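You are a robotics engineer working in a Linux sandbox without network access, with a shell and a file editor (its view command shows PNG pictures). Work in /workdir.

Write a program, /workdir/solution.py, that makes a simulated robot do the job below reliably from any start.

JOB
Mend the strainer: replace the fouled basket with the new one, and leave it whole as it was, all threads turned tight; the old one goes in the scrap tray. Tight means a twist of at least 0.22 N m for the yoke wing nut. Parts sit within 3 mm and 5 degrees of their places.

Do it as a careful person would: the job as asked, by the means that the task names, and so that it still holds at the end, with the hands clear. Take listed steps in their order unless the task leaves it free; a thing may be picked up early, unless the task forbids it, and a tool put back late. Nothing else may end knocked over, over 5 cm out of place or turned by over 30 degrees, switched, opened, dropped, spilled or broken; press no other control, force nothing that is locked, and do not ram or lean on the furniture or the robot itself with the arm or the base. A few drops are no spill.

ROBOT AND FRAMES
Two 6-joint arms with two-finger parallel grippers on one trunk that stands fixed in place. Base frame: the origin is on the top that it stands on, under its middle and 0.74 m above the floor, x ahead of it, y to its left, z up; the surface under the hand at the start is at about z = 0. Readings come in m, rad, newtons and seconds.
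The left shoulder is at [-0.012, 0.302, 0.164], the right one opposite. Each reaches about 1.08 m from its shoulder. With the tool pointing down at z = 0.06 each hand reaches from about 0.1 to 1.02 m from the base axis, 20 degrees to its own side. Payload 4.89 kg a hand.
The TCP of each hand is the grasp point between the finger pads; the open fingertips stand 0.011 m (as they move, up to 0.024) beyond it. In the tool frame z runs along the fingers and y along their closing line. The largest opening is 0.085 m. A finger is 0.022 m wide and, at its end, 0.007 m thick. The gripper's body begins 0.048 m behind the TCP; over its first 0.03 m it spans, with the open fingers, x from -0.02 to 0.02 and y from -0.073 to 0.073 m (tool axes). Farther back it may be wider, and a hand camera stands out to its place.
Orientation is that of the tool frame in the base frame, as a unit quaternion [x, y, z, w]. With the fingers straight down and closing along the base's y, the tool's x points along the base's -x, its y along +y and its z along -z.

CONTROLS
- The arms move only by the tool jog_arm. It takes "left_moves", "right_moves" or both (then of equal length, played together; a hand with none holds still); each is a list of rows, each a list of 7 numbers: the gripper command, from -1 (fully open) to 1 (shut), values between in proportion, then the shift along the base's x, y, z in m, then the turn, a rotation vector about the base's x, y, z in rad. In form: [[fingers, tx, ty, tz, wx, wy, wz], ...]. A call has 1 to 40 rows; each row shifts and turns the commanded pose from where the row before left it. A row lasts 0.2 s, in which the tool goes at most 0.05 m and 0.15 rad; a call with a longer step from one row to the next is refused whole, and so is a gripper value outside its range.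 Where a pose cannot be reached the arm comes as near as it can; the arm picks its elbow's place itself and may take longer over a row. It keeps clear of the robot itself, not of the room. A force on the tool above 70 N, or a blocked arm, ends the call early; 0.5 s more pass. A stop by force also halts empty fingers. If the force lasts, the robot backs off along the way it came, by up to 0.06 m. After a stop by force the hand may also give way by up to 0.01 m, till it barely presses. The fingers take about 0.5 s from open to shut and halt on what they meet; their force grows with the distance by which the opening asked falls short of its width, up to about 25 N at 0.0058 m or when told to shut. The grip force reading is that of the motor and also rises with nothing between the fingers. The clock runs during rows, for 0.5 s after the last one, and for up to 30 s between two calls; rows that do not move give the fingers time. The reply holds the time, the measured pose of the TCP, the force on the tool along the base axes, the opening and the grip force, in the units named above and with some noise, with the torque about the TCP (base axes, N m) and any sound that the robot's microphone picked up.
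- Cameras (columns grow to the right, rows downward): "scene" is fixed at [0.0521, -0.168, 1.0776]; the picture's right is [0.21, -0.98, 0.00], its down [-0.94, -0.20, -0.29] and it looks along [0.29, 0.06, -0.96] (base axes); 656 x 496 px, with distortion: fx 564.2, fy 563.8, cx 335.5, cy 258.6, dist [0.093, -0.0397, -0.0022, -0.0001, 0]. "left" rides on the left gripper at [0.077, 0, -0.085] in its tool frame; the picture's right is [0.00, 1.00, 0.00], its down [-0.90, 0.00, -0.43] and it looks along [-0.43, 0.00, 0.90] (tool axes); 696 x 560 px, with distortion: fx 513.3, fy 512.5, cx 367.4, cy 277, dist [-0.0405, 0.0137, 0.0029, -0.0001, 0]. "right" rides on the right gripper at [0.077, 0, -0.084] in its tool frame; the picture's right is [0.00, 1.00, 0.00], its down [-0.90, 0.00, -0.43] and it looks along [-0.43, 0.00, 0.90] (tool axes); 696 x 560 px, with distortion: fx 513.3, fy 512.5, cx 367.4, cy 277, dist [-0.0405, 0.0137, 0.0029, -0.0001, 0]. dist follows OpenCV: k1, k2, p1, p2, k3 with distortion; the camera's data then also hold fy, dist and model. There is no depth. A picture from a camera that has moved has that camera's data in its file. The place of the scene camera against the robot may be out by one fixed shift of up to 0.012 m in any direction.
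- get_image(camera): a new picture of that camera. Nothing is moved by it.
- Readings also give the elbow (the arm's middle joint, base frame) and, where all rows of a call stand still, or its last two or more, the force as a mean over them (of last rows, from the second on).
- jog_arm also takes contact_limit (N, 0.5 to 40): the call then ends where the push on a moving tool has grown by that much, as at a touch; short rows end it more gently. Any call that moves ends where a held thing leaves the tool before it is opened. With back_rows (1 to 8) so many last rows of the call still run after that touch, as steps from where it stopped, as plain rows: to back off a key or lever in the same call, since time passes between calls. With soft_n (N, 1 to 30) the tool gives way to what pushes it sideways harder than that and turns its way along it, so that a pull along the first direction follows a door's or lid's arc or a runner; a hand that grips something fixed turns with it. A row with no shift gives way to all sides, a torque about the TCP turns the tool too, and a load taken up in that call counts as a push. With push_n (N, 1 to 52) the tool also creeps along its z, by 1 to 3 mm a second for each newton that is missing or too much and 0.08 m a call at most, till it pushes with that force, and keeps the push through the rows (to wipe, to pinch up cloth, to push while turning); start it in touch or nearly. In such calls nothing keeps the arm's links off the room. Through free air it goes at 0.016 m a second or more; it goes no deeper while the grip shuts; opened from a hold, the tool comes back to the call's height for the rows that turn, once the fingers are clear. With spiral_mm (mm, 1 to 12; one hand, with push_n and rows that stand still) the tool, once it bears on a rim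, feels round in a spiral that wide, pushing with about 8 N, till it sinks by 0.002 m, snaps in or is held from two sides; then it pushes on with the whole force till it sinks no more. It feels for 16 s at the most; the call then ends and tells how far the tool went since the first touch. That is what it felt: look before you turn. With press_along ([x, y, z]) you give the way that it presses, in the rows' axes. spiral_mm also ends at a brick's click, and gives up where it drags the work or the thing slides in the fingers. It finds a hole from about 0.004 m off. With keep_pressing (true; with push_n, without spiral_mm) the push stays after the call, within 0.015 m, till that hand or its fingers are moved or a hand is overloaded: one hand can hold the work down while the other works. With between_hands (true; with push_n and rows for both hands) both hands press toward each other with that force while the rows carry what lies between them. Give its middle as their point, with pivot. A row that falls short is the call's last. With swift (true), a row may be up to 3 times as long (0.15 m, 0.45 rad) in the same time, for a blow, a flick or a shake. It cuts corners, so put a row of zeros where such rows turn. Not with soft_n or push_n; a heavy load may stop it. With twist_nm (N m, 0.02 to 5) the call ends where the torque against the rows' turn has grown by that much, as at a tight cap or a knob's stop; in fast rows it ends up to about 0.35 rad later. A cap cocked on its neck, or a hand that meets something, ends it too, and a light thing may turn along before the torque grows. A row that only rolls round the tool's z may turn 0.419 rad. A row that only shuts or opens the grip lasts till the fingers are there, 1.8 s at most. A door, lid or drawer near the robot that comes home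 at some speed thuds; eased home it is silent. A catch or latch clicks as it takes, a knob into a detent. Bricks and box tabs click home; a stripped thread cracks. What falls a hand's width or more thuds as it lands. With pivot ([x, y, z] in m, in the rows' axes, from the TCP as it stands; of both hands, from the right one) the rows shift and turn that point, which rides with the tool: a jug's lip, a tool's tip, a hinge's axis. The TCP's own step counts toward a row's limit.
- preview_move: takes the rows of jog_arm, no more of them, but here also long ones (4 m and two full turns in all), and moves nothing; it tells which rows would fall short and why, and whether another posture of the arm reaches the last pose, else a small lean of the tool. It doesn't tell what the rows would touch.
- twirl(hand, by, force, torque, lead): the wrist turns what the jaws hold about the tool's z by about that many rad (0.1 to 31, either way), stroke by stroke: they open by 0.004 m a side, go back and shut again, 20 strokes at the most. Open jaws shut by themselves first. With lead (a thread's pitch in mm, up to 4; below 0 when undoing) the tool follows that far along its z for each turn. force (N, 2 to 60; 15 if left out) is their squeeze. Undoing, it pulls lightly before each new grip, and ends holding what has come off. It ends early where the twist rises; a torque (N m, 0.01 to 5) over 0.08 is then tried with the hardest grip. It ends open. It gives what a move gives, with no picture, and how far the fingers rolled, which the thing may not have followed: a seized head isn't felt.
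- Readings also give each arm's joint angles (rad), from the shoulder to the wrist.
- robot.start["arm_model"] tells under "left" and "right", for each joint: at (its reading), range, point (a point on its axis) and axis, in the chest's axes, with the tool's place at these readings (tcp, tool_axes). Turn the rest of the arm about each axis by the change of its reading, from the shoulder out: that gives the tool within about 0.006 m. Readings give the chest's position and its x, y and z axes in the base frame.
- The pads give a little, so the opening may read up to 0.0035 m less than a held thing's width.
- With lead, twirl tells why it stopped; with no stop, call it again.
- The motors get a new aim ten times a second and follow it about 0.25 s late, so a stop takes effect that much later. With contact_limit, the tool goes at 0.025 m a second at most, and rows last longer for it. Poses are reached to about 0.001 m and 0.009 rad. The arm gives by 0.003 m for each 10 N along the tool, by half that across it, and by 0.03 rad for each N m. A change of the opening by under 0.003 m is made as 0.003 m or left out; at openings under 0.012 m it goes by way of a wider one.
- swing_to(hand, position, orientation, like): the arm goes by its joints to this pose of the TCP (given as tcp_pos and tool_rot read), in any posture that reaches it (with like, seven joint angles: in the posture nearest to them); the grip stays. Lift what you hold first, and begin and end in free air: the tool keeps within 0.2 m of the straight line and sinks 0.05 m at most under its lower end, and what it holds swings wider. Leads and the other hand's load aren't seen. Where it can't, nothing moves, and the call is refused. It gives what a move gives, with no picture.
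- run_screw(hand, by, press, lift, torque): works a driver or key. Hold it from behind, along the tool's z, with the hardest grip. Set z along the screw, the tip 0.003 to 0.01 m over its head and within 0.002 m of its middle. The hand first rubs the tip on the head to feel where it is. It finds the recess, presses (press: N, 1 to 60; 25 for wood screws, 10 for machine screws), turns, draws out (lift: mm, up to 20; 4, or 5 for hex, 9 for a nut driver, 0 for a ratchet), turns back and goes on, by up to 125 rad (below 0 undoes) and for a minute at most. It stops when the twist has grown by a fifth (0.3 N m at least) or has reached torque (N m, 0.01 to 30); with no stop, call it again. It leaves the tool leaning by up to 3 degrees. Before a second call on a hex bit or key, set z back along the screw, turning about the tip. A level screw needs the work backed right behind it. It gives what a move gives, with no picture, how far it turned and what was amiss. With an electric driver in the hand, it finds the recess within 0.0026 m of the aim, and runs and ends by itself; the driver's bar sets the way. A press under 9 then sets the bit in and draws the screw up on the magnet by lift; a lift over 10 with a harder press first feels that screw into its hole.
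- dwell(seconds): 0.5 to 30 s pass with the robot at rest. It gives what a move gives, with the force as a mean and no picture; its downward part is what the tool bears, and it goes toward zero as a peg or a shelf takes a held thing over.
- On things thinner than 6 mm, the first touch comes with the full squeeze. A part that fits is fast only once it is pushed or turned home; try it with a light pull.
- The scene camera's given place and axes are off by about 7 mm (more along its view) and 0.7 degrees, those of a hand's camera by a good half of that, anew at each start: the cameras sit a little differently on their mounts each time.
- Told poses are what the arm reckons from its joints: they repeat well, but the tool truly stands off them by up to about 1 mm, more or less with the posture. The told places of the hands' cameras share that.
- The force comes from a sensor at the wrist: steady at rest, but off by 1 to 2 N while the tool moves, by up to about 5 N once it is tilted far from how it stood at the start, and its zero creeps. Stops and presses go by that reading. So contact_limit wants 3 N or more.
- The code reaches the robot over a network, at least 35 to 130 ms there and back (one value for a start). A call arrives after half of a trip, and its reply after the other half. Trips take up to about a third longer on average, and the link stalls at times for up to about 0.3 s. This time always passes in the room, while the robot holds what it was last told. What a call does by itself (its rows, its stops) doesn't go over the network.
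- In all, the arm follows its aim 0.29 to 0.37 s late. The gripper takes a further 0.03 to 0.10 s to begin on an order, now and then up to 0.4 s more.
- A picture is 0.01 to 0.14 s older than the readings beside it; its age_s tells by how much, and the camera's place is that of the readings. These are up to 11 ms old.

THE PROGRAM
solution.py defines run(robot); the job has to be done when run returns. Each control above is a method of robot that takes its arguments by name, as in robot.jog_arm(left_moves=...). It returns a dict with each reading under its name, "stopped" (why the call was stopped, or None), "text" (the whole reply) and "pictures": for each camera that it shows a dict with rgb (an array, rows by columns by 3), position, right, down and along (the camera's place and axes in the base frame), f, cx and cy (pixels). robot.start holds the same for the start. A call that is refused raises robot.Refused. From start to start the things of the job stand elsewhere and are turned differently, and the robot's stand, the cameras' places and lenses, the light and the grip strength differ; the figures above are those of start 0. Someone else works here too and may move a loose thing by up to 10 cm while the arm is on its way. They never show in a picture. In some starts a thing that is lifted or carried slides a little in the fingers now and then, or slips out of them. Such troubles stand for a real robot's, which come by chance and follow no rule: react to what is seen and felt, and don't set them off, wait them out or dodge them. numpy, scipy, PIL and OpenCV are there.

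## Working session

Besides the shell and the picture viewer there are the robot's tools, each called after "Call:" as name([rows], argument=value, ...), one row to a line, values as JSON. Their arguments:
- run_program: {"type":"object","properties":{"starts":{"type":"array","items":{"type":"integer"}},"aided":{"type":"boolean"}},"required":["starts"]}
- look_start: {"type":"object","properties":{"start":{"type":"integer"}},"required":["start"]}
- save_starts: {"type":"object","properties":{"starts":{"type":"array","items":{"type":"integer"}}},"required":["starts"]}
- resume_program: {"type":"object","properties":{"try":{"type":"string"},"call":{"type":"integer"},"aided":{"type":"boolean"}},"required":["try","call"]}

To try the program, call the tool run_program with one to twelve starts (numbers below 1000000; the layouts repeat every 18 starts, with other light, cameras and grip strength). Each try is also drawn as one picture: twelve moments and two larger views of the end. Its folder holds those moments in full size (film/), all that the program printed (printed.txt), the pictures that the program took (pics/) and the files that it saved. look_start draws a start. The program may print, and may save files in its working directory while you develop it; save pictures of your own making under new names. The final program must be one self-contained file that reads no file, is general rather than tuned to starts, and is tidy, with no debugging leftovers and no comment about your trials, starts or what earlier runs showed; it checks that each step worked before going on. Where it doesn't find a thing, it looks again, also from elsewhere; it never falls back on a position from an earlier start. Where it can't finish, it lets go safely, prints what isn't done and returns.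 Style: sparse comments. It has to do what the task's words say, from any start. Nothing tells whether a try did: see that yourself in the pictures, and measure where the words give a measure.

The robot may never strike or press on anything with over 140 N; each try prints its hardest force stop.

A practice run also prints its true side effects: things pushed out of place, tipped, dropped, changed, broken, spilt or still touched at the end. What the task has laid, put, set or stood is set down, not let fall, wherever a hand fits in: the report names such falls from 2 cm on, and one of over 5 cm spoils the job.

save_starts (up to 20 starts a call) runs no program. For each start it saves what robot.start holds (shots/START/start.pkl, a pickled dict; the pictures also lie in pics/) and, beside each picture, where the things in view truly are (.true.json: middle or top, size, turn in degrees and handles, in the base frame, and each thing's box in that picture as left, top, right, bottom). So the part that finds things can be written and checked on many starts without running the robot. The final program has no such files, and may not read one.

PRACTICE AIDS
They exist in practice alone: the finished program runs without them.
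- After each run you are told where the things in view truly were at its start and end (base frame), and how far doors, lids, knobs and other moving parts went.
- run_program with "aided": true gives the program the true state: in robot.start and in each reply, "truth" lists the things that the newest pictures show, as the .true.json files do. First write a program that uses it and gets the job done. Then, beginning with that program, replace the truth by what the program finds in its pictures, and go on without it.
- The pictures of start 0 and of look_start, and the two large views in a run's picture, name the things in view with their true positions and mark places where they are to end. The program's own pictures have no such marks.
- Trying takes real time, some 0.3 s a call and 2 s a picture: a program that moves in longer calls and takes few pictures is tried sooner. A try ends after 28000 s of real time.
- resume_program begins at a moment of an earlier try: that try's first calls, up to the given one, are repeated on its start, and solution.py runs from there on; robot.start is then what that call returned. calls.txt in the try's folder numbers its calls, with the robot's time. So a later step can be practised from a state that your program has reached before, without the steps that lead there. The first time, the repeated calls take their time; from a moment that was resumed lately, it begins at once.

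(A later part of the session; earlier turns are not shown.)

```bash
cd /workdir; ls; ls src dev; wc -l src/*; cat build.py
```

```text
build.py
dev
pics
runs
shots
solution.py
src
start0
dev:
D.pkl
base.py
c_job_old1.py
core.py
crop.py
dims.py
lay.py
layouts.pkl
mont.py
o0
o1
pk.py
sub.py
t1.py
t10.py
t11.py
t12.py
t13.py
t14.py
t15.py
t2.py
t3.py
t4.py
t5.py
t7.py
t8.py
t9.py
v2
vd.py
vv.py

src:
a_vision.py
b_arm.py
c_job.py
z_dev.py
zz_extra.py
  419 src/a_vision.py
  167 src/b_arm.py
  691 src/c_job.py
   88 src/z_dev.py
   48 src/zz_extra.py
 1413 total
import sys, base64, zlib, pickle
# build.py final | build.py dev [LAST] [statefile]
src = ''.join(open(f'/workdir/src/{n}.py').read() for n in ('a_vision', 'b_arm', 'c_job'))
if sys.argv[1] == 'dev':
    last = int(sys.argv[2]) if len(sys.argv) > 2 else 99
    first, state = 0, ''
    if len(sys.argv) > 3:
        raw = open(sys.argv[3], 'rb').read(); first = int(sys.argv[3][-5:-3]); state = base64.b64encode(zlib.compress(raw)).decode()
        print('resume at call', pickle.loads(raw)['calls'])
    src += open('/workdir/src/z_dev.py').read() + f'\nFIRST, LAST, STATE = {first}, {last}, {state!r}\n'
    import os
    if os.path.exists('/workdir/src/zz_extra.py'): src += open('/workdir/src/zz_extra.py').read()
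open('/workdir/solution.py', 'w').write(src)
compile(src, 'solution.py', 'exec')
```

```bash
cd /workdir; cat src/a_vision.py
```

```text
"""Mends the strainer: opens it, swaps the basket, closes it and tightens both wing nuts.

The right hand does the work. Every part is located by fitting its shape to the hand camera's pictures.
"""
from collections import namedtuple
from functools import cache, cached_property
from itertools import product

import cv2
import numpy as np
from scipy.spatial import ConvexHull
from scipy.spatial.transform import Rotation as Rot

MM = 0.001
PI = np.pi
UP = np.array([0.0, 0.0, 1.0])
DOWN = np.diag([-1.0, 1.0, -1.0])
TABLE, STEEL, BRONZE, BRASS, RED, GRIME = range(6)


def turn(*vector):
    return Rot.from_rotvec(np.ravel(vector)).as_matrix()


def rotvec(matrix):
    return Rot.from_matrix(matrix).as_rotvec()


def wrap(angle, period=2 * PI):
    return (angle + period / 2) % period - period / 2


def heading(vector):
    return np.arctan2(vector[..., 1], vector[..., 0])


def norm(vector):
    return np.linalg.norm(vector, axis=-1)


def unit(vector):
    return vector / norm(vector)


def spread(weights, count):
    """Indices drawn evenly in proportion to the weights."""
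    total = np.cumsum(weights)
    return np.searchsorted(total, (np.arange(count) + 0.5) / count * total[-1])


# ---------------------------------------------------------------- shapes (mm)

def lathe(*profile, x=0.0, sides=48):
    a = np.arange(sides) * 2 * PI / sides
    return np.vstack([np.c_[x + r * np.cos(a), r * np.sin(a), np.full(sides, z)] for r, z in profile])


def box(xs, ys, zs):
    return np.array([(x, y, z) for x in xs for y in ys for z in zs], float)


class Shape:
    """Convex solids, as (colour, corners), with points sampled on their edges and faces.

    rings are further edges (x, radius, z, facing up or down); hidden solids only block the view."""

    def __init__(self, solids=(), rings=(), hidden=(), step=2.0):
        self.solids = solids
        edges, planes, skin, colours = [], [], [np.zeros((0, 3))], []
        rng = np.random.default_rng(0)
        for i, (colour, corners) in enumerate([*solids, *((None, h) for h in hidden)]):
            hull = ConvexHull(corners)
            planes.append(np.unique(hull.equations.round(5), axis=0) * [1, 1, 1, MM])
            normals = hull.equations[:, :3]
            for face, corner in np.argwhere(hull.neighbors > np.arange(len(normals))[:, None]):
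                pair = normals[[face, hull.neighbors[face, corner]]]
                if i < len(solids) and pair[0] @ pair[1] < 0.9999:
                    edges.append([*corners[np.delete(hull.simplices[face], corner)], *pair])
            if colour is not None:
                faces = corners[hull.simplices]
                area = norm(np.cross(faces[:, 1] - faces[:, 0], faces[:, 2] - faces[:, 0]))
                faces = faces[spread(area, int(hull.area / (3 * step) ** 2) + 1)]
                skin.append((faces * rng.dirichlet([1, 1, 1], len(faces))[..., None]).sum(1))
                colours += [colour] * len(faces)
        for x, radius, z, facing in rings:
            ring = lathe((radius, z), x=x)
            edges += [[a, b, facing * UP, facing * UP] for a, b in zip(ring, np.roll(ring, 1, 0))]
        self.corners = np.vstack([*(corners for _, corners in solids), *hidden]) * MM
        self.middle = (self.corners.min(0) + self.corners.max(0)) / 2
        self.planes = np.vstack(planes)
        self.first_plane = np.cumsum([0] + [len(p) for p in planes[:-1]])
        self.skin, self.colours = np.vstack(skin) * MM, np.array(colours, int)
        a, b, n1, n2 = np.reshape(edges, (-1, 4, 3)).transpose(1, 0, 2)
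        length = norm(b - a)
        count = np.maximum(1, np.round(length / step)).astype(int)
        edge = np.repeat(np.arange(len(a)), count)
        along = (np.arange(len(edge)) - (np.cumsum(count) - count)[edge] + 0.5) / count[edge]
        self.points = (a[edge] + (b - a)[edge] * along[:, None]) * MM
        self.strokes = ((b - a) / count[:, None])[edge] * MM
        self.faces = np.stack([n1[edge], n2[edge]])
        bend = (n1 * n2).sum(1)
        self.sharp = ((bend < 0.9) | (bend > 0.9999))[edge]

    def blocks(self, eye, points):
        """Which rays from the eye to the points pass through the shape, in its own frame."""
        start = self.planes[:, :3] @ eye + self.planes[:, 3] + 0.15 * MM
        slope = (points - eye) @ self.planes[:, :3].T + 1e-12
        t = -start / slope
        enter = np.maximum.reduceat(np.where(slope < 0, t, 0), self.first_plane, axis=1)
        leave = np.minimum.reduceat(np.where(slope > 0, t, 1), self.first_plane, axis=1)
        return (enter < np.minimum(leave, 1)).any(1)


class Body:
    """A shape at a pose. play: how far a fit may shift (m) and turn (rad) it along the axes."""

    def __init__(self, shape, p, R=np.eye(3), play=np.zeros(6), axes=np.eye(3)):
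        self.shape, self.p, self.R = shape, np.array(p, float), np.array(R)
        self.play, self.axes = np.array(play, float), axes
        self.score = self.seen = 0.0

    @property
    def yaw(self):
        return heading(self.R[:, 0])

    @property
    def middle(self):
        return self.world(self.shape.middle)

    @property
    def tilt(self):
        return np.arccos(np.clip(self.R[2, 2], -1, 1))

    @property
    def corners(self):
        return self.world(self.shape.corners)

    @property
    def bottom(self):
        return self.corners[:, 2].min()

    def world(self, points):
        return np.asarray(points) @ self.R.T + self.p

    def local(self, points):
        return (np.asarray(points) - self.p) @ self.R

    def moved(self, shift=0.0, spin=np.eye(3)):
        """A copy, turned about its middle and shifted."""
        R = spin @ self.R
        return Body(self.shape, self.middle + shift - R @ self.shape.middle, R, self.play, self.axes)

    def resting(self, spot):
        """A copy that rests on a spot."""
        return self.moved(spot - np.r_[self.middle[:2], self.bottom])

    def gaps(self, points):
        """How far each point is from the body, at least."""
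        heights = self.local(points) @ self.shape.planes[:, :3].T + self.shape.planes[:, 3]
        return np.maximum.reduceat(heights, self.shape.first_plane, axis=-1).min(-1)


STUD_X, STUD_TOP = 58, 188
WING = np.array([(x, y, z) for y in (-2.3, 2.3)
                 for x, z in ((7, 1.5), (19.3, 10.4), (20.8, 19), (18.1, 23), (12.5, 23), (7, 12))])
NUT = Shape([(BRASS, lathe((9, 0), (9, 11.7))), (BRASS, WING), (BRASS, WING * [-1, 1, 1])],
            [(0, 4.4, 11.7, 1), (0, 4.4, 0, -1)], step=1.0)
YOKE = Shape([(STEEL, box((-72, 72), (-11, 11), (0, 11.8)))],
             [(x, 5.1, z, facing) for x in (-STUD_X, STUD_X) for z, facing in ((11.8, 1), (0, -1))], step=1.5)
LID = Shape([(BRONZE, lathe((44, 6), (44, 12.5))), (BRONZE, lathe((24, 35), (24, 38.5), (22.6, 40)))],
            hidden=[lathe((22, 12), (22, 35), sides=16), lathe((30.5, 0), (30.5, 6), sides=16)])
TAB = box((-13, 13), (-3.6, 3.6), (90, 120.7))
BASKET = Shape([(STEEL, lathe((28.3, 0), (28.3, 85))), (STEEL, lathe((28.8, 85), (28.8, 90))), (STEEL, TAB),
                (None, box((-26, 26), (-4, 4), (88, 90)))], [(0, 26, 90, 1)])
FOULED = Shape([(colour and GRIME, corners) for colour, corners in BASKET.solids], [(0, 26, 90, 1)])
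STUD = Shape([(None, lathe((4, 159), (4, STUD_TOP - 1), (3.1, STUD_TOP), sides=24))], step=1.0)
POT = Shape([(None, box((-100, 100), (-65, 65), (0, 12))), (BRONZE, lathe((50, 12), (50, 20.5))),
             (BRONZE, lathe((44.2, 113.5), (44.2, 124.6)))]
            + [(None, corners + [x, 0, 0]) for x in (-STUD_X, STUD_X)
               for corners in (STUD.solids[0][1], lathe((7, 110), (7, 159), sides=24))],
            [(0, 32, 124.6, 1)],
            [lathe((37, 20), (37, 114), sides=16), box((-85, 85), (-13, 13), (45, 110))], step=3.0)
BORE = Shape(hidden=[box((32, 44), (-12, 12), (20, 124.6)) @ turn(0, 0, a) for a in np.arange(12) * PI / 6])
TRAY = Shape([(RED, box((-85, 85), (-75, 75), (0, 30)))], step=4.0)
TRAY_WALLS = Shape(hidden=[corners * side for side in ([1, 1, 1], [-1, -1, 1]) for corners in (
    box((80, 85), (-75, 75), (0, 30)), box((-85, 85), (70, 75), (0, 30)))])
STRAINER = Shape([*POT.solids, *((colour, corners + [x, 0, z]) for shape, x, z in (
    (LID, 0, 119), (YOKE, 0, 159), (NUT, STUD_X, 171), (NUT, -STUD_X, 171)) for colour, corners in shape.solids)],
    hidden=[lathe((37, 20), (37, 114), sides=16)], step=3.0)


def fingertip(width):
    """How far the fingers reach beyond the TCP at this opening."""
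    return np.interp(width, [0.020, 0.042, 0.060, 0.085], [0.0245, 0.0227, 0.0195, 0.011])


@cache
def fingers(width):
    y, tip = width / 2 / MM, fingertip(width) / MM
    finger = [box((-11.5, 11.5), (y - 0.3, y + 8.5), (tip - 39, tip + 0.5)),
              np.vstack([box((-10, 10), (y + 7, y + 13), [tip - 5]),
                         box((-16, 16), (y + 5, y + 22), (tip - 38, tip - 60))]),
              np.vstack([box((-21, 21), (y + 4, y + 22), [tip - 42]),
                         box((-21, 21), (y / 2 + 4, y / 2 + 55), [-65])])]
    return Shape([(None, corners * [1, side, 1]) for corners in finger for side in (1, -1)], step=8.0)


# ---------------------------------------------------------------- seeing

class Camera:
    """What is learnt about the hand camera: the error of its told place, and the table's colour in it.

    error rides with the camera; bias is fixed in the base frame."""

    def __init__(self):
        self.error, self.bias = np.zeros(6), np.zeros(3)
        self.table = None


class View:
    def __init__(self, picture, camera, hand):
        self.camera, self.hand, self.rgb = camera, hand, picture['rgb']
        self.told_p = np.array(picture['position'])
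        self.told_R = turn(rotvec(np.column_stack([picture[axis] for axis in ('right', 'down', 'along')])))
        self.focal = np.array([picture['f'], picture.get('fy', picture['f'])])
        self.centre = np.array([picture['cx'], picture['cy']])
        self.dist = np.array(picture.get('dist', np.zeros(5)), float)
        self.size = np.array(self.rgb.shape[1::-1])
        r, g, b = cv2.split(self.rgb.astype(np.float32) * np.float32(120 / max(np.median(self.rgb), 20)))
        layers = [cv2.GaussianBlur(c, (0, 0), blur) for c, blur in (((r + g + b) / 3, 0.7), (r - b, 1), (r - g, 1))]
        self.gradient = [cv2.merge([cv2.Scharr(c, cv2.CV_32F, dx, 1 - dx, scale=1 / 32) for c in layers])
                         for dx in (1, 0)]
        r, g, b = cv2.split(np.log(cv2.GaussianBlur(self.rgb.astype(np.float32), (0, 0), 1.5) + 6))
        self.chroma = np.dstack([r - b, r - g])

    @property
    def p(self):
        return self.told_p - self.camera.bias + self.told_R @ self.camera.error[:3]

    @property
    def R(self):
        return self.told_R @ turn(self.camera.error[3:])

    @cached_property
    def colours(self):
        """One mask for each of the named colours, judged against the table's."""
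        warm, red = np.moveaxis(self.chroma - self.camera.table, 2, 0)
        return np.stack([(abs(warm) < 0.13) & (abs(red) < 0.06),
                         (warm < -0.09) & (warm > -0.55),
                         (warm > 0.25) & (red > 0.28 * warm) & (red < 0.65 * warm),
                         (warm > 0.3) & (red < 0.4 * warm),
                         (red > 0.35) & (red > 0.8 * warm),
                         (warm > -0.3) & (red < 0.4) & (self.rgb.mean(2) < 0.65 * np.median(self.rgb))])

    @cached_property
    def clutter(self):
        """Where the picture does not look like bare table."""
        edge = np.hypot(*(gradient[..., 0] for gradient in self.gradient)) > 8
        return cv2.blur((edge | ~self.colours[TABLE]).astype(np.float32), (13, 13)) > 0.35

    @cached_property
    def lines(self):
        """For eight directions, whether an edge with that normal runs near each pixel."""
        maps = []
        for a in np.arange(8) * PI / 8:
            strength, aligned = across(*self.gradient, np.float32(np.cos(a)), np.float32(np.sin(a)))
            maps.append(cv2.dilate(clearness(strength, aligned), np.ones((5, 5))))
        return np.stack([cv2.blur(maps[i] * (1 - 0.6 * maps[i - 4]), (5, 5)) for i in range(8)])

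    def project(self, points):
        c = (points - self.p) @ self.R
        x, y = np.moveaxis(np.clip(c[..., :2] / np.maximum(c[..., 2:], 0.01), -1.2, 1.2), -1, 0)
        k1, k2, p1, p2, k3 = self.dist
        r2 = x * x + y * y
        radial = 1 + r2 * (k1 + r2 * (k2 + r2 * k3))
        return self.centre + self.focal * np.stack([x * radial + 2 * p1 * x * y + p2 * (r2 + 2 * x * x),
                                                    y * radial + 2 * p2 * x * y + p1 * (r2 + 2 * y * y)], -1)

    def inside(self, pixels):
        return ((pixels > 4) & (pixels < self.size - 5)).all(-1)

    def sample(self, maps, layers, pixels, outside=0.0):
        x, y = np.moveaxis(np.clip(pixels + 0.5, 0, self.size - 1).astype(int), -1, 0)
        return np.where(self.inside(pixels), maps[layers, y, x], outside)

    def visible(self, points, bodies):
        """Indices of the points that none of the bodies hides."""
        index = np.arange(len(points))
        for body in bodies:
            index = index[~body.shape.blocks(body.local(self.p), body.local(points[index]))]
        return index

    def edges(self, body, others):
        """The body's unhidden edge points: own coordinates, pixel, normal in the picture, length in pixels."""
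        shape = body.shape
        front = ((body.local(self.p) - shape.points) * shape.faces).sum(2) > 0
        index = np.flatnonzero((front[0] != front[1]) | (shape.sharp & front[0]))
        index = index[self.visible(body.world(shape.points[index]), {body, *others})]
        points = shape.points[index]
        pixels = self.project(body.world(points))
        stroke = self.project(body.world(points + shape.strokes[index])) - pixels
        length = norm(stroke) + 1e-9
        return points, pixels, stroke[:, ::-1] * [1, -1] / length[:, None], length

    def match(self, pixels, normals, reach):
        """Offset along each normal to the picture's edges near it, and how sure that is."""
        t = np.arange(-int(2.5 * reach + 2), int(2.5 * reach + 2) + 1)
        at = (pixels[:, None] + normals[:, None] * t[:, None]).astype(np.float32)
        strength, aligned = across(*(cv2.remap(g, at, None, cv2.INTER_CUBIC) for g in self.gradient),
                                   normals[:, :1, None], normals[:, 1:, None])
        left, mid, right = strength[:, :-2], strength[:, 1:-1], strength[:, 2:]
        peak = (mid > left) & (mid >= right)
        offset = t[1:-1] + 0.5 * peak * (left - right) / np.minimum(left - 2 * mid + right, -1e-6)
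        weight = peak * clearness(mid, aligned[:, 1:-1]) * np.exp(-0.5 * (offset / reach) ** 2)
        return (weight * offset).sum(1) / (weight.sum(1) + 1e-6), weight.max(1)

    def tint(self, body, others=()):
        """The share of the body's visible surface that has the right colour."""
        points = body.world(body.shape.skin)
        index = self.visible(points, {body, self.hand, *others})
        pixels = self.project(points[index])
        return self.sample(self.colours, body.shape.colours[index], pixels).sum() / (self.inside(pixels).sum() + 2)


def across(gx, gy, nx, ny):
    """The colour gradient along a normal, and the share of the whole gradient that this is."""
    square = ((gx * nx + gy * ny) ** 2).sum(-1)
    return np.sqrt(square), square / ((gx * gx + gy * gy).sum(-1) + 1e-6)


def clearness(strength, aligned):
    return strength ** 2 / (strength ** 2 + 16) * aligned ** 4


def refine(views, bodies, others=(), reach=5.0, camera_play=np.zeros(6)):
    """Fits the bodies, and with camera_play the camera's error, to the edges in the views."""
    camera = views[0].camera
    play = np.concatenate([*(body.play for body in bodies), camera_play])
    free = np.flatnonzero(play)
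    moved = np.zeros(len(play))
    for width in [*np.geomspace(reach, 1, 7), 1, 1]:
        H, g = np.zeros((len(play), len(play))), np.zeros(len(play))
        for i, body in enumerate(bodies):
            found = body.seen = 0.0
            for view in views:
                edges = view.edges(body, [view.hand, *bodies, *others])
                points, pixels, normals, length = (e[view.inside(edges[1])] for e in edges)
                if len(points) < 3:
                    continue
                offset, sure = view.match(pixels, normals, width)
                c = (body.world(points) - view.p) @ view.R
                pull = normals * view.focal / c[:, 2:]
                pull = np.c_[pull, -(pull * c[:, :2]).sum(1) / c[:, 2]]
                own = pull @ view.R.T @ body.axes
                J = np.zeros((len(points), len(play)))
                J[:, 6 * i:6 * i + 6] = np.c_[own, np.cross((body.world(points) - body.middle) @ body.axes, own)]
                J[:, -6:] = -np.c_[pull, np.cross(c, pull)]
                weight = sure * length / (10 * width ** 2)
                H += J.T @ (J * weight[:, None])
                g += J.T @ (weight * offset)
                found, body.seen = found + sure @ length, body.seen + length.sum()
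            body.score = found / (body.seen + 40)
        step = np.zeros(len(play))
        step[free] = np.linalg.solve(H[np.ix_(free, free)] + np.diag(play[free] ** -2),
                                     g[free] - moved[free] / play[free] ** 2)
        moved += step
        camera.error = camera.error + step[-6:]
        for body, change in zip(bodies, step.reshape(-1, 6)):
            better = body.moved(body.axes @ change[:3], turn(body.axes @ change[3:]))
            body.p, body.R = better.p, better.R


def search(view, guess, radius, sweep, axis=UP, others=()):
    """The body's best fit within a radius of the guess, across the axis, and turned by up to sweep about it."""
    shape = guess.shape
    pixel = max(view.p[2] - guess.middle[2], 0.08) / view.focal[0]
    plane = np.linalg.svd([axis])[2][1:]
    ticks = np.arange(-int(radius / pixel / 4), int(radius / pixel / 4) + 1) * 4 * pixel
    grid = np.stack(np.meshgrid(ticks, ticks), -1).reshape(-1, 2)
    if radius > 0.03:
        mask = cv2.dilate(view.colours[np.unique(shape.colours)].any(0).astype(np.uint8), np.ones((13, 13)))
        grid = grid[view.sample(mask[None], 0, view.project(guess.middle + grid @ plane)) > 0]
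        grid = grid[view.visible(guess.middle + grid @ plane, [view.hand])]
    arm = norm((guess.corners - guess.middle) @ plane.T).max()
    spins = np.linspace(-sweep, sweep, int(2 * sweep * arm / pixel / 7) + 1)
    tiles = np.round(grid / 0.06)
    hits = []
    for tile in np.unique(tiles, axis=0):
        shifts = grid[(tiles == tile).all(1)]
        centre = shifts.mean(0)
        for group in np.array_split(spins, int(sweep / 0.15) + 1):
            if not len(group):
                continue
            body = guess.moved(centre @ plane, turn(axis * group.mean()))
            points, _, normals, length = view.edges(body, others)
            skin = view.visible(body.world(shape.skin), [body, *others])
            if len(points) < 10 or len(skin) < 3:
                continue
            edge, skin = spread(length, 90), skin[spread(np.ones(len(skin)), 30)]
            points = np.vstack([points[edge], shape.skin[skin]])
            strokes = np.c_[-normals[edge, 1], normals[edge, 0]]
            for spin in group:
                body = guess.moved(centre @ plane, turn(axis * spin))
                at, *nudged = view.project(body.world(points) + np.vstack([np.zeros(3), plane * MM])[:, None])
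                pixels = at + np.tensordot(shifts - centre, (nudged - at) / MM, 1)
                roll = (spin - group.mean()) * (axis @ view.R[:, 2])
                bins = np.round((heading(strokes) + PI / 2 + roll) * 8 / PI).astype(int) % 8
                score = (view.sample(view.lines, bins, pixels[:, :90], 0.15).mean(1)
                         * view.sample(view.colours, shape.colours[skin], pixels[:, 90:], 0.4).mean(1))
                hits.append((score.max(), *shifts[score.argmax()], spin))
    hits = np.array(sorted(hits, reverse=True)).reshape(-1, 4)
    fits = []
    while len(hits) and len(fits) < 4:
        body = guess.moved(hits[0, 1:3] @ plane, turn(axis * hits[0, 3]))
        refine([view], [body], others, reach=4)
        body.score *= min(1.0, view.tint(body, others) / 0.7)
        fits.append(body)
        hits = hits[norm((hits[:, 1:] - hits[0, 1:]) * [1, 1, arm]) > 16 * pixel]
    return max(fits, key=lambda body: body.score * body.seen ** 0.25, default=guess.moved())
```

```bash
cd /workdir; cat src/b_arm.py
```

```text
# ---------------------------------------------------------------- moving

WRIST = 0.242
HAND_BALLS = np.array([(0.08, 0, -0.095, 0.028), (0, 0.05, -0.062, 0.024), (0, -0.05, -0.062, 0.024),
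                       (0, 0, -0.082, 0.036), (0, 0, -0.13, 0.045), (0, 0, -0.19, 0.05), (0, 0, -WRIST, 0.06)])


class Trouble(Exception):
    """A step did not work out."""


def pointing(yaw, pitch=0.0):
    return turn(0, 0, yaw) @ turn(0, pitch, 0) @ DOWN


def wrist(p, R):
    return p - WRIST * R[:, 2]


class Arm:
    """One arm. p and R are its measured pose, aim_p and aim_R the commanded one.

    least_swing is the angle of the first joint below which its housing would touch something."""

    def __init__(self, robot, side):
        self.robot, self.side, self.now, self.grip = robot, side, robot.start, -1.0
        self.base = np.array(robot.start['arm_model'][side]['point'][0][:2])
        self.aim_p, self.aim_R = self.p, self.R
        self.least_swing = -PI

    def read(self, name):
        return np.array(self.now[f'{self.side}_{name}'])

    @property
    def p(self):
        return self.read('tcp_pos')

    @property
    def R(self):
        return Rot.from_quat(self.read('tool_rot')).as_matrix()

    @property
    def width(self):
        return float(self.read('width'))

    def swing(self, centre):
        """The first joint's angle with the wrist's centre at this place."""
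        out = centre[..., :2] - self.base
        return heading(out) - np.arcsin(0.1333 / np.maximum(norm(out), 0.1333))

    def wrist_axes(self, centre, along):
        """The axes of the fourth and the fifth joint, for the tool pointing along this line."""
        fourth = turn(0, 0, self.swing(centre))[:, 1]
        return fourth, unit(np.cross(fourth, along))

    def roll(self, p, R):
        """The last joint's angle at this tool pose."""
        return -heading(self.wrist_axes(wrist(p, R), R[:, 2])[1] @ R)

    def balls(self, p, R):
        """Centres and radii of balls that cover the hand behind the fingers, the wrist and the forearm's end."""
        fourth, fifth = self.wrist_axes(wrist(p, R), R[:, 2])
        joint = wrist(p, R) + 0.1 * fifth - np.outer([0, 0.07, 0.14], fourth)
        return np.vstack([HAND_BALLS[:, :3] @ R.T + p, joint]), np.r_[HAND_BALLS[:, 3], 0.06, 0.06, 0.065]

    def mind(self, points):
        """Sets least_swing for obstacles at these points."""
        out = points[:, :2] - self.base
        half = np.sqrt(np.maximum(0.062 ** 2 - (points[:, 2] - 0.164) ** 2, 0))
        near = (half > 0) & (norm(out) < np.hypot(0.217, half))
        angles = heading(out) + np.arcsin(half / np.maximum(norm(out), 0.062)) - PI / 2 + 0.06
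        self.least_swing = max(angles[near], default=-PI)

    def swung(self, centre):
        """The place of the wrist's centre, carried round the arm's base as far as least_swing asks."""
        foot = np.r_[self.base, 0]
        return foot + turn(0, 0, max(0.0, self.least_swing - self.swing(centre))) @ (centre - foot)

    def row(self, shift=(0, 0, 0), spin=(0, 0, 0)):
        return [float(x) for x in (self.grip, *shift, *spin)]

    def miss(self, pose):
        return np.hypot(norm(pose[0] - self.p), 0.1 * norm(rotvec(pose[1] @ self.R.T)))

    def send(self, rows, **options):
        """Plays the rows and tells why they were stopped, if they were."""
        for i in range(0, len(rows), 40):
            self.now = self.robot.jog_arm(**{f'{self.side}_moves': rows[i:i + 40]}, **options)
            path = [(self.aim_p, self.aim_R)]
            for step in np.repeat(rows[i:i + 40], 10, axis=0) / 10:
                path.append((path[-1][0] + step[1:4], turn(step[4:]) @ path[-1][1]))
            self.aim_p, self.aim_R = path[-1]
            stopped = self.now['stopped']
            if stopped:
                self.aim_p, self.aim_R = min(path, key=self.miss) if "row's line" in stopped else (self.p, self.R)
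                return stopped
        return None

    def rows(self, poses, step=0.045, angle=0.14):
        rows, p, R = [], self.aim_p, self.aim_R
        for next_p, next_R in poses:
            shift, spin = next_p - p, rotvec(next_R @ R.T)
            count = int(max(norm(shift) / step, norm(spin) / angle)) + 1
            rows += [self.row(shift / count, spin / count)] * count
            p, R = next_p, next_R
        return rows

    def route(self, p, R, height):
        """Poses that take the wrist to a height, round the arm's base and the trunk's pole, and down to the pose."""
        poses = (self.aim_p, self.aim_R), (p, R)
        rises = [UP * max(0.0, height - wrist(*pose)[2]) for pose in poses]
        start, end = (wrist(*pose) + rise for pose, rise in zip(poses, rises))
        path = np.linspace(start, end, 200)
        for centre, radius in ((self.base, 0.24), (np.zeros(2), 0.21)):
            radius = min(radius, norm(start[:2] - centre), norm(end[:2] - centre))
            out = path[:, :2] - centre
            path[:, :2] = centre + out * np.maximum(1, radius / norm(out))[:, None]
        run = np.r_[0, np.cumsum(norm(np.diff(path, axis=0)) + 1e-9)]
        roll, end_roll = (self.roll(*pose) for pose in poses)
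        lean = R[:, 2] - self.aim_R[:, 2]
        angle = np.hypot(self.swing(end) - self.swing(start) - end_roll + roll, norm(lean))
        count = int(max((run[-1] + WRIST * norm(lean)) / 0.043, angle / 0.13)) + 1
        route = [(self.aim_p + rises[0], self.aim_R)] * 2 * bool(rises[0][2] > 0.005)
        for s in np.arange(1, count) / count:
            centre = self.swung(np.array([np.interp(s * run[-1], run, c) for c in path.T]))
            z = unit(self.aim_R[:, 2] + s * lean)
            x = turn(z * (roll + s * (end_roll - roll))) @ self.wrist_axes(centre, z)[1]
            route.append((centre + WRIST * z, np.column_stack([x, np.cross(z, x), z])))
        return route + [(p + rises[1], R)] * 2 * bool(rises[1][2]) + [(p, R)]

    def reaches(self, p, R, back):
        """Whether the arm can come to this pose along the tool's axis, from so far back."""
        route = self.route(p - back * R[:, 2], R, 0.5)
        rows = self.rows([*route[:-1:2], *((p - s * R[:, 2], R) for s in np.linspace(back, 0, 6))], 1.0, 1.0)
        return 'every row is in reach' in self.robot.preview_move(**{f'{self.side}_moves': rows[:40]})['text']

    def move(self, *poses, step=0.045):
        """Goes through the poses in free air, and keeps the record of the commanded pose true."""
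        stopped = self.send(self.rows(poses, step) + [self.row()])
        if stopped:
            raise Trouble(stopped)
        if self.miss((self.aim_p, self.aim_R)) > 0.004:
            self.aim_p, self.aim_R = self.p, self.R
            raise Trouble('the arm fell short')
        self.aim_p = self.aim_p + (self.p - self.aim_p) * [0.15, 0.15, 0.5]
        self.aim_R = turn(rotvec(self.R @ self.aim_R.T) * [0.08, 0.08, 0.5]) @ self.aim_R

    def above(self, z):
        """The commanded pose at another height."""
        return np.r_[self.aim_p[:2], z], self.aim_R

    def feel(self, p, R, limit=4.0):
        """Goes to the pose, or until the tool touches something; tells whether it did."""
        return bool(self.send(self.rows([(p, R)], step=0.004), contact_limit=limit))

    def feel_to(self, z, limit=4.0):
        return self.feel(*self.above(z), limit)

    def open_to(self, width):
        self.grip = float(np.clip(1 - 2 * width / 0.085, -1, 1))
        return self.row()

    def spin(self, angle, rise=0.0, step=0.4):
        count = int(abs(angle) / step) + 1
        return [self.row((0, 0, rise / count), (0, 0, angle / count))] * count
```

```bash
cd /workdir; sed -n 1,360p src/c_job.py
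```

```text
# ---------------------------------------------------------------- the job

CARRY = 0.208
PITCH = 1.25 * MM
THREAD = 8 * MM
TIGHT = 0.42
FOUND, CERTAIN = 0.3, 0.42
FLAT = (0.004, 0.004, 0, 0, 0, 0.1)
CELL = 0.005
GRID = np.stack(np.meshgrid(np.arange(0.0, 0.6, CELL), np.arange(-0.74, 0.48, CELL), [0]), -1)[:, :, 0]
SURVEY = [(0.28, -0.12), (0.28, 0.16), (0.29, -0.34), (0.30, -0.56), (0.20, -0.12), (0.36, -0.12), (0.22, 0.1)]

# The fingers close along this axis of the part (None: any way across it) at this height on it,
# and their tips go so deep past that.
Grip = namedtuple('Grip', 'axis height depth width opening')
NUT_GRIPS = Grip(1, 0.006, 0.004, 0.018, 0.056), Grip(0, 0.017, 0.008, 0.042, 0.06)
YOKE_GRIPS = Grip(1, 0.006, 0.004, 0.022, 0.045), Grip(2, 0.006, -0.002, 0.012, 0.024)
LID_GRIPS = Grip(1, 0.03, 0.01, 0.048, 0.07), Grip(None, 0.03, 0.01, 0.048, 0.07)
BASKET_GRIPS = Grip(1, 0.109, 0.01, 0.008, 0.03), Grip(None, 0.07, 0.008, 0.057, 0.08)
PITCHES = 0, 0.25, -0.25, 0.5, -0.5, 0.8, 1.05


class Part:
    """A loose part, fitted by the first of its grips.

    seat: its place on the pot; entry: the height at which it meets the pot on the way there."""

    def __init__(self, name, shape, seat, entry, grips):
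        self.name, self.shape, self.grips, self.grip = name, shape, grips, grips[0]
        self.seat, self.entry = np.array(seat) * MM, entry * MM
        self.body = None
        self.seated, self.lost = True, False

    def grasps(self, grip, pitches):
        """The tool poses for a grip; a pitch above zero leans the hand with its camera upward."""
        body = self.body
        if grip.axis is None:
            level = unit(np.cross(body.R[:, 2], UP)) if body.tilt > 0.1 else body.R[:, 0]
            lines = [turn(body.R[:, 2] * a) @ level for a in np.arange(16) * PI / 8]
        else:
            lines = np.outer([1, -1], body.R[:, grip.axis])
        for y in (unit(line * [1, 1, grip.axis != 0]) for line in lines if abs(line[2]) < 0.6):
            z = unit(y * y[2] - UP)
            for pitch in pitches:
                R = np.column_stack([np.cross(y, z), y, z]) @ turn(0, pitch, 0)
                tip = body.world(UP * grip.height) + grip.depth * R[:, 2]
                tip[2] = max(tip[2], body.bottom + 0.0015 + abs(R[2, :2]) @ [0.011, grip.width / 2 + 0.007])
                yield tip - fingertip(grip.width) * R[:, 2], R

    def grasp_like(self, R):
        """The tool pose for its present grip that is nearest to this orientation."""
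        return max(self.grasps(self.grip, PITCHES), key=lambda pose: (pose[1] * R).sum())

    def run_up(self, p, R):
        """From how far back along its axis the tool comes to a grasp, so as to start above the part."""
        top = 0.175 if self.seated else 0.0
        return max(0.035, (max(top, self.body.corners[:, 2].max()) + 0.035 - p[2]) / -R[2, 2])

    def free_body(self, play, axes=np.eye(3)):
        """A copy of its body for a fit; the turn of the level lid cannot be seen."""
        blind = self.shape is LID and self.body.tilt < 0.2
        return Body(self.shape, self.body.p, self.body.R, np.multiply(play, [1, 1, 1, 1, 1, not blind]), axes)


def vantage(spot, height):
    """A point above a spot, or as near to that as the robot's body and the back of the table allow."""
    return np.clip([*spot[:2], height], (0.28 if spot[1] < -0.25 else 0.19, -0.6, 0), (0.38, 0.2, 1))


def squeeze(gaps, wanted):
    """A cost for the least of the gaps falling short of what is wanted."""
    return 3 * max(0.0, 1 - gaps.min() / wanted) if gaps.min() > 0 else np.inf


def best(*bodies):
    return max(bodies, key=lambda body: body.score)


class Job:
    def __init__(self, robot):
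        self.robot, self.arm, self.camera = robot, Arm(robot, 'right'), Camera()
        self.nuts = [Part('wing nut', NUT, (x, 0, 171), STUD_TOP, NUT_GRIPS) for x in (STUD_X, -STUD_X)]
        self.yoke = Part('yoke', YOKE, (0, 0, 159), STUD_TOP, YOKE_GRIPS)
        self.lid = Part('lid', LID, (0, 0, 119), 125, LID_GRIPS)
        self.old = Part('fouled basket', FOULED, (0, 0, 24), 125, BASKET_GRIPS)
        self.new = Part('new basket', BASKET, (0, 0, 24), 125, BASKET_GRIPS)
        self.new.seated = False
        self.parts = [*self.nuts, self.yoke, self.lid, self.old, self.new]
        self.pot = self.tray = self.held = self.in_hand = None
        self.studs, self.clutter = [], []
        self.bare = np.zeros(GRID.shape[:2], bool)

    # ---- looking

    def look(self):
        arm = self.arm
        picture = self.robot.get_image(camera=arm.side)['pictures'][arm.side]
        if self.held:
            p, R = self.in_hand
            self.held.body = Body(self.held.shape, arm.p + arm.R @ p, arm.R @ R)
        return View(picture, self.camera, Body(fingers(round(arm.width, 3)), arm.p, arm.R))

    def overlook(self, spot, height=0.45):
        """A view straight down on a spot of the table, or from as near to that as the arm allows."""
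        R = pointing(0, np.arctan2(0.43, 0.9))
        centre = self.arm.swung(wrist(vantage(spot, height) - R @ [0.077, 0, -0.084], R))
        self.go(centre + WRIST * R[:, 2], R, None if self.held else 0.085)
        return self.look()

    def look_round(self, spot):
        """Views of a spot from three sides."""
        p, views = self.arm.swung(vantage(spot, 0.25)), []
        for roll in (-2.1, 0, 2.1):
            self.go(p, pointing(self.arm.swing(p) - roll), 0.085)
            views.append(self.look())
        return views

    def scan(self, view, bodies):
        """Which cells of the table the view shows past these bodies, and which of those look bare."""
        shown = np.zeros(self.bare.size, np.uint8)
        shown[view.visible(GRID.reshape(-1, 3), [view.hand, *bodies])] = 1
        pixels = view.project(GRID)
        shown = view.inside(pixels) & (cv2.erode(shown.reshape(self.bare.shape), np.ones((5, 5))) > 0)
        return shown, shown & (view.sample(view.clutter[None], 0, pixels) == 0)

    def map_table(self, views, bodies):
        """Notes the bare table. Whatever else stands at its back is taken to rise steeply from its near edge."""
        shown, self.bare = np.any([self.scan(view, bodies) for view in views], axis=0)
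        unknown = (shown & ~self.bare & (GRID[..., 0] > 0.27)).astype(np.uint8)
        unknown = cv2.morphologyEx(cv2.morphologyEx(unknown, cv2.MORPH_CLOSE, np.ones((3, 3))),
                                   cv2.MORPH_OPEN, np.ones((3, 3)))
        count, labels = cv2.connectedComponents(unknown)
        for foot in (GRID[labels == i] / MM for i in range(1, count)):
            if len(foot) > 200:
                wedge = np.vstack([foot, foot + [170, 0, 0], foot + [170, 0, 280]])
                self.clutter.append(Body(Shape(hidden=[wedge]), np.zeros(3)))
                self.bare &= self.clutter[-1].gaps(GRID) > MM

    def room(self, points):
        """How far the bare table reaches round each point."""
        bare = cv2.medianBlur(self.bare.astype(np.uint8), 3)
        x, y = np.moveaxis(np.round((points - GRID[0, 0])[..., :2] / CELL).astype(int), -1, 0)
        return cv2.distanceTransform(bare, cv2.DIST_L2, 5)[y, x] * CELL

    def bodies(self, *left_out):
        return [part.body for part in self.parts if part.body and part not in left_out]

    def around(self, part):
        """The bodies that may hide a part."""
        in_pot = part.seated and part.seat[2] < 0.1
        return self.bodies(part) + ([Body(BORE, self.pot.p), *self.studs] if in_pot else [self.pot])

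    def seat(self, part):
        """Where the part belongs on the pot."""
        a, b = (stud.p for stud in self.studs)
        if part.entry < 0.15:
            a, b = self.pot.world([(STUD_X * MM, 0, 0), (-STUD_X * MM, 0, 0)])
        p = (a + b) / 2 + (a - b) * part.seat[0] / (2 * STUD_X * MM) + UP * part.seat[2]
        return Body(part.shape, p, turn(0, 0, heading(a - b)), FLAT)

    def place_pot(self, pot):
        for part in self.parts:
            if part.seated and part.body:
                part.body.p, part.body.R = pot.world(self.pot.local(part.body.p)), pot.R @ self.pot.R.T @ part.body.R
        self.pot = pot
        self.studs = [Body(STUD, pot.world([x * MM, 0, 0]), pot.R, (0.5 * MM, 0.5 * MM, 0, 0, 0, 0))
                      for x in (STUD_X, -STUD_X)]

    def see_pot(self, view):
        pot = self.pot.moved()
        refine([view], [pot], self.bodies(), reach=3)
        if pot.score < 0.25:
            pot = search(view, self.pot, 0.12, 0.7, others=[self.held.body] if self.held else [])
            if pot.score < 0.25:
                raise Trouble('the pot is not in sight')
        self.place_pot(pot)
        refine([view], self.studs, self.bodies(), reach=1.5)

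    def see_tray(self, view):
        tray = search(view, self.tray, 0.15, PI / 2, others=[self.pot, *self.bodies()])
        if tray.score > FOUND:
            self.tray = tray
        return tray.score > FOUND

    def see(self, view, part, radius):
        """Updates a part's pose from a view, looking within a radius if it is not where it was."""
        others, guess = self.around(part), part.free_body(FLAT)
        body = guess.moved()
        refine([view], [body], others, reach=4)
        body.score *= min(1.0, view.tint(body, others) / 0.7)
        stayed = body.score > 0.2 and norm(body.p - guess.p) < 0.003
        if body.score < CERTAIN:
            other = search(view, guess, radius, PI / 2 * bool(guess.play[5]), others=others)
            if other.score > max(FOUND, body.score + 0.05 * stayed):
                body = other
        if stayed or body.score > FOUND:
            part.body = body
        return part.body is body

    def see_held(self, view):
        """Measures how the held part sits in the fingers."""
        part, arm = self.held, self.arm
        guess = part.free_body((0.003, 0.001, 0.003, 0.005, 0.05, 0.1), arm.R)
        body = guess.moved()
        refine([view], [body], reach=5)
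        for axis in arm.R.T[1:2 + (part.shape is NUT)]:
            if body.score < CERTAIN:
                body = best(body, search(view, guess, 0.02, 0.6, axis))
        if body.score < 0.25:
            raise Trouble(f'the {part.name} is not seen in the fingers')
        # One picture tells the distance poorly, so a small change of height is not believed.
        rise = guess.middle[2] - body.middle[2]
        if abs(rise) < 0.002:
            ray = body.middle - view.p
            body = body.moved(ray * rise / ray[2])
        part.body = body
        self.in_hand = (body.p - arm.p) @ arm.R, arm.R.T @ body.R

    def survey(self):
        """Finds the strainer, the new basket and the tray, and calibrates the camera on the strainer."""
        found, views = {shape: Body(shape, np.zeros(3)) for shape in (STRAINER, BASKET, TRAY)}, []
        for spot in SURVEY:
            views.append(view := self.overlook(spot))
            if self.camera.table is None:
                self.camera.table = np.median(view.chroma[:view.size[1] * 2 // 3].reshape(-1, 2), axis=0)
            for shape, known in found.items():
                if known.score < CERTAIN:
                    guess = Body(shape, [*view.p[:2], 0], play=(0.01, 0.01, 0.003, 0, 0, 0.2))
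                    found[shape] = best(known, search(view, guess, 0.38, PI / 2))
            known = [body for body in found.values() if body.score > FOUND]
            if len(views) > 3 and len(known) == 3:
                break
            self.arm.mind(np.vstack([np.zeros(3), *(body.corners for body in known)]))
            self.arm.least_swing += 0.1
        else:
            raise Trouble('the strainer, the new basket and the tray were not all found')
        for body in known:
            body.p[2] = 0
        self.new.body, self.tray = found[BASKET], found[TRAY]
        self.calibrate(found[STRAINER])
        self.map_table(views, [self.pot, self.tray, *self.bodies()])

    def calibrate(self, strainer):
        strainer.play = np.array(FLAT)
        views = []
        for quarter, side, z in ((1.5, 0.02, 0.31), (0.5, -0.02, 0.25), (-0.5, -0.03, 0.28), (-1.5, 0.02, 0.24)):
            R = pointing(self.arm.swing(strainer.p) - quarter * PI / 2)
            self.go(strainer.p + UP * z + R[:, 1] * side, R)
            views.append(self.look())
        self.camera.bias = np.mean([view.told_p - view.hand.p for view in views], axis=0) * [1, 1, 0]
        camera_play = np.array([0.003, 0.003, 0.006, 0.006, 0.006, 0.006])
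        refine(views, [strainer], reach=14, camera_play=camera_play)
        self.place_pot(Body(POT, strainer.p, strainer.R, FLAT))
        shown = [*self.nuts, self.yoke, self.lid]
        for part in shown:
            part.body = self.seat(part)
            part.body = part.free_body(FLAT)
        refine(views, [self.pot, *(part.body for part in shown)], reach=4, camera_play=camera_play)
        if min(self.yoke.body.score, self.lid.body.score) < FOUND:
            raise Trouble('the strainer is not where it was seen')
        self.place_pot(self.pot)
        self.lid.body.R = self.pot.R

    def find(self, part):
        raise Trouble(f'the {part.name} is not to be found')

    def locate(self, part):
        if part.lost or not self.see(self.overlook(part.body.middle, 0.36), part, 0.15):
            self.find(part)

    # ---- planning

    def mind(self):
        self.arm.mind(np.vstack([body.corners for body in (self.pot, *self.bodies(self.held))]))

    def go(self, p, R, opening=None):
        """Travels to a pose above everything, or directly if it is close by."""
        arm = self.arm
        if opening:
            arm.open_to(opening)
        if self.pot:
            self.mind()
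        points = [UP * 0.025]
        if self.held:
            points += [*(self.held.shape.corners @ self.in_hand[1].T + self.in_hand[0])]
        near = norm((p - arm.p)[:2]) < 0.03 and norm(rotvec(R @ arm.R.T)) < 0.3
        arm.move(*([(p, R)] if near else arm.route(p, R, CARRY + norm(np.array(points) + WRIST * UP).max())))

    def gaps(self, points):
        """How far each point is from the things on the table, save the one in the hand."""
        bodies = self.pot, Body(TRAY_WALLS, self.tray.p, self.tray.R), *self.bodies(self.held), *self.clutter
        return np.min([body.gaps(points) for body in bodies], axis=0)

    def crowding(self, p, R, opening):
        """A cost for how near the arm comes to things at this pose; infinite if it would touch."""
        tips = fingers(opening).points @ R.T + p
        centres, radii = self.arm.balls(p, R)
        if min(tips[:, 2].min(), (centres[:, 2] - radii).min(), 0.62 - (centres[:, 0] + radii).max()) < 0:
            return np.inf
        return squeeze(self.gaps(tips), 0.012) + squeeze(self.gaps(centres) - radii, 0.025)

    def pick(self, options):
        """Of options (cost, p, R, opening, run-up, ...), the cheapest that is in reach and clear of things, or None.

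        With no opening, the pose is known to be clear."""
        arm, ranked = self.arm, []
        self.mind()
        for option in options:
            cost, p, R, opening, back = option[:5]
            if abs(arm.roll(p, R)) < 2.95 and arm.swing(wrist(p, R)) > arm.least_swing:
                for s in (0, back):
                    cost += self.crowding(p - s * R[:, 2], R, opening) if opening and cost < np.inf else 0
                ranked.append((cost + 0.1 * abs(arm.roll(p, R)) + 2 * R[:2, 2] @ R[:2, 2], option))
        for cost, option in sorted(ranked, key=lambda pair: pair[0])[:40]:
            if cost < np.inf and arm.reaches(option[1], option[2], option[4]):
                return option
        return None

    def free_spots(self):
        """Bare places on the table in easy reach, the best first."""
        arm, spots = self.arm, []
        self.mind()

        def distance(point):
            return norm(GRID[..., :2] - point[:2])

        margins = [self.room(GRID) - 0.055, self.gaps(GRID + UP * 0.01) - 0.075, distance(self.pot.p) - 0.15,
                   distance(arm.base) - 0.25, 0.75 - distance(arm.base), distance(arm.base * [1, -1]) - 0.25,
                   distance(np.zeros(2)) - 0.17, 0.43 - GRID[..., 0], GRID[..., 0] - 0.14, GRID[..., 1] + 0.62,
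                   0.3 * (arm.swing(GRID) - arm.least_swing - 0.03)]
        merit = np.minimum(np.min(margins, axis=0), 0.01) - 0.05 * distance(self.pot.p)
        while len(spots) < 20:
            spots.append(GRID.reshape(-1, 3)[merit.argmax()])
            merit[distance(spots[-1]) < 0.04] = -np.inf
        return spots

    def holding_at(self, body):
        """The tool pose that puts the held part where that body is."""
        p, R = self.in_hand
        return body.p - body.R @ R.T @ p, body.R @ R.T

    def choose_place(self, spots, tilts):
        """How the held part is to rest: on one of the spots, at the first of the tilts that the hand can manage."""
        arm, part = self.arm, self.held
        body = Body(part.shape, np.zeros(3), arm.R @ self.in_hand[1])
        axis = unit(np.cross(body.R[:, 2], UP) + 1e-9 * arm.R[:, 1]) if body.tilt < 2.9 else arm.R[:, 1]
        for tilt in tilts:
            righted, options = turn(axis * max(0.0, body.tilt - tilt)), []
            for (rank, spot), yaw in product(enumerate(spots), np.arange(-6, 6) * PI / 6):
                place = body.moved(spin=turn(0, 0, yaw) @ righted).resting(spot + UP * 0.003 * (tilt > 0))
                cost = 0.1 * rank + 0.05 * abs(yaw) + 2 * squeeze(self.gaps(place.world(part.shape.skin)) - 0.005, 0.04)
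                options.append((cost, *self.holding_at(place), part.grip.opening, 0.06, place))
            if option := self.pick(options):
                return option[-1]
        raise Trouble(f'no place for the {part.name} is in reach')

    def choose_grasp(self, part, cost):
        """The best grasp: a square one if it can be, else one from which the part can be stood upright."""
```

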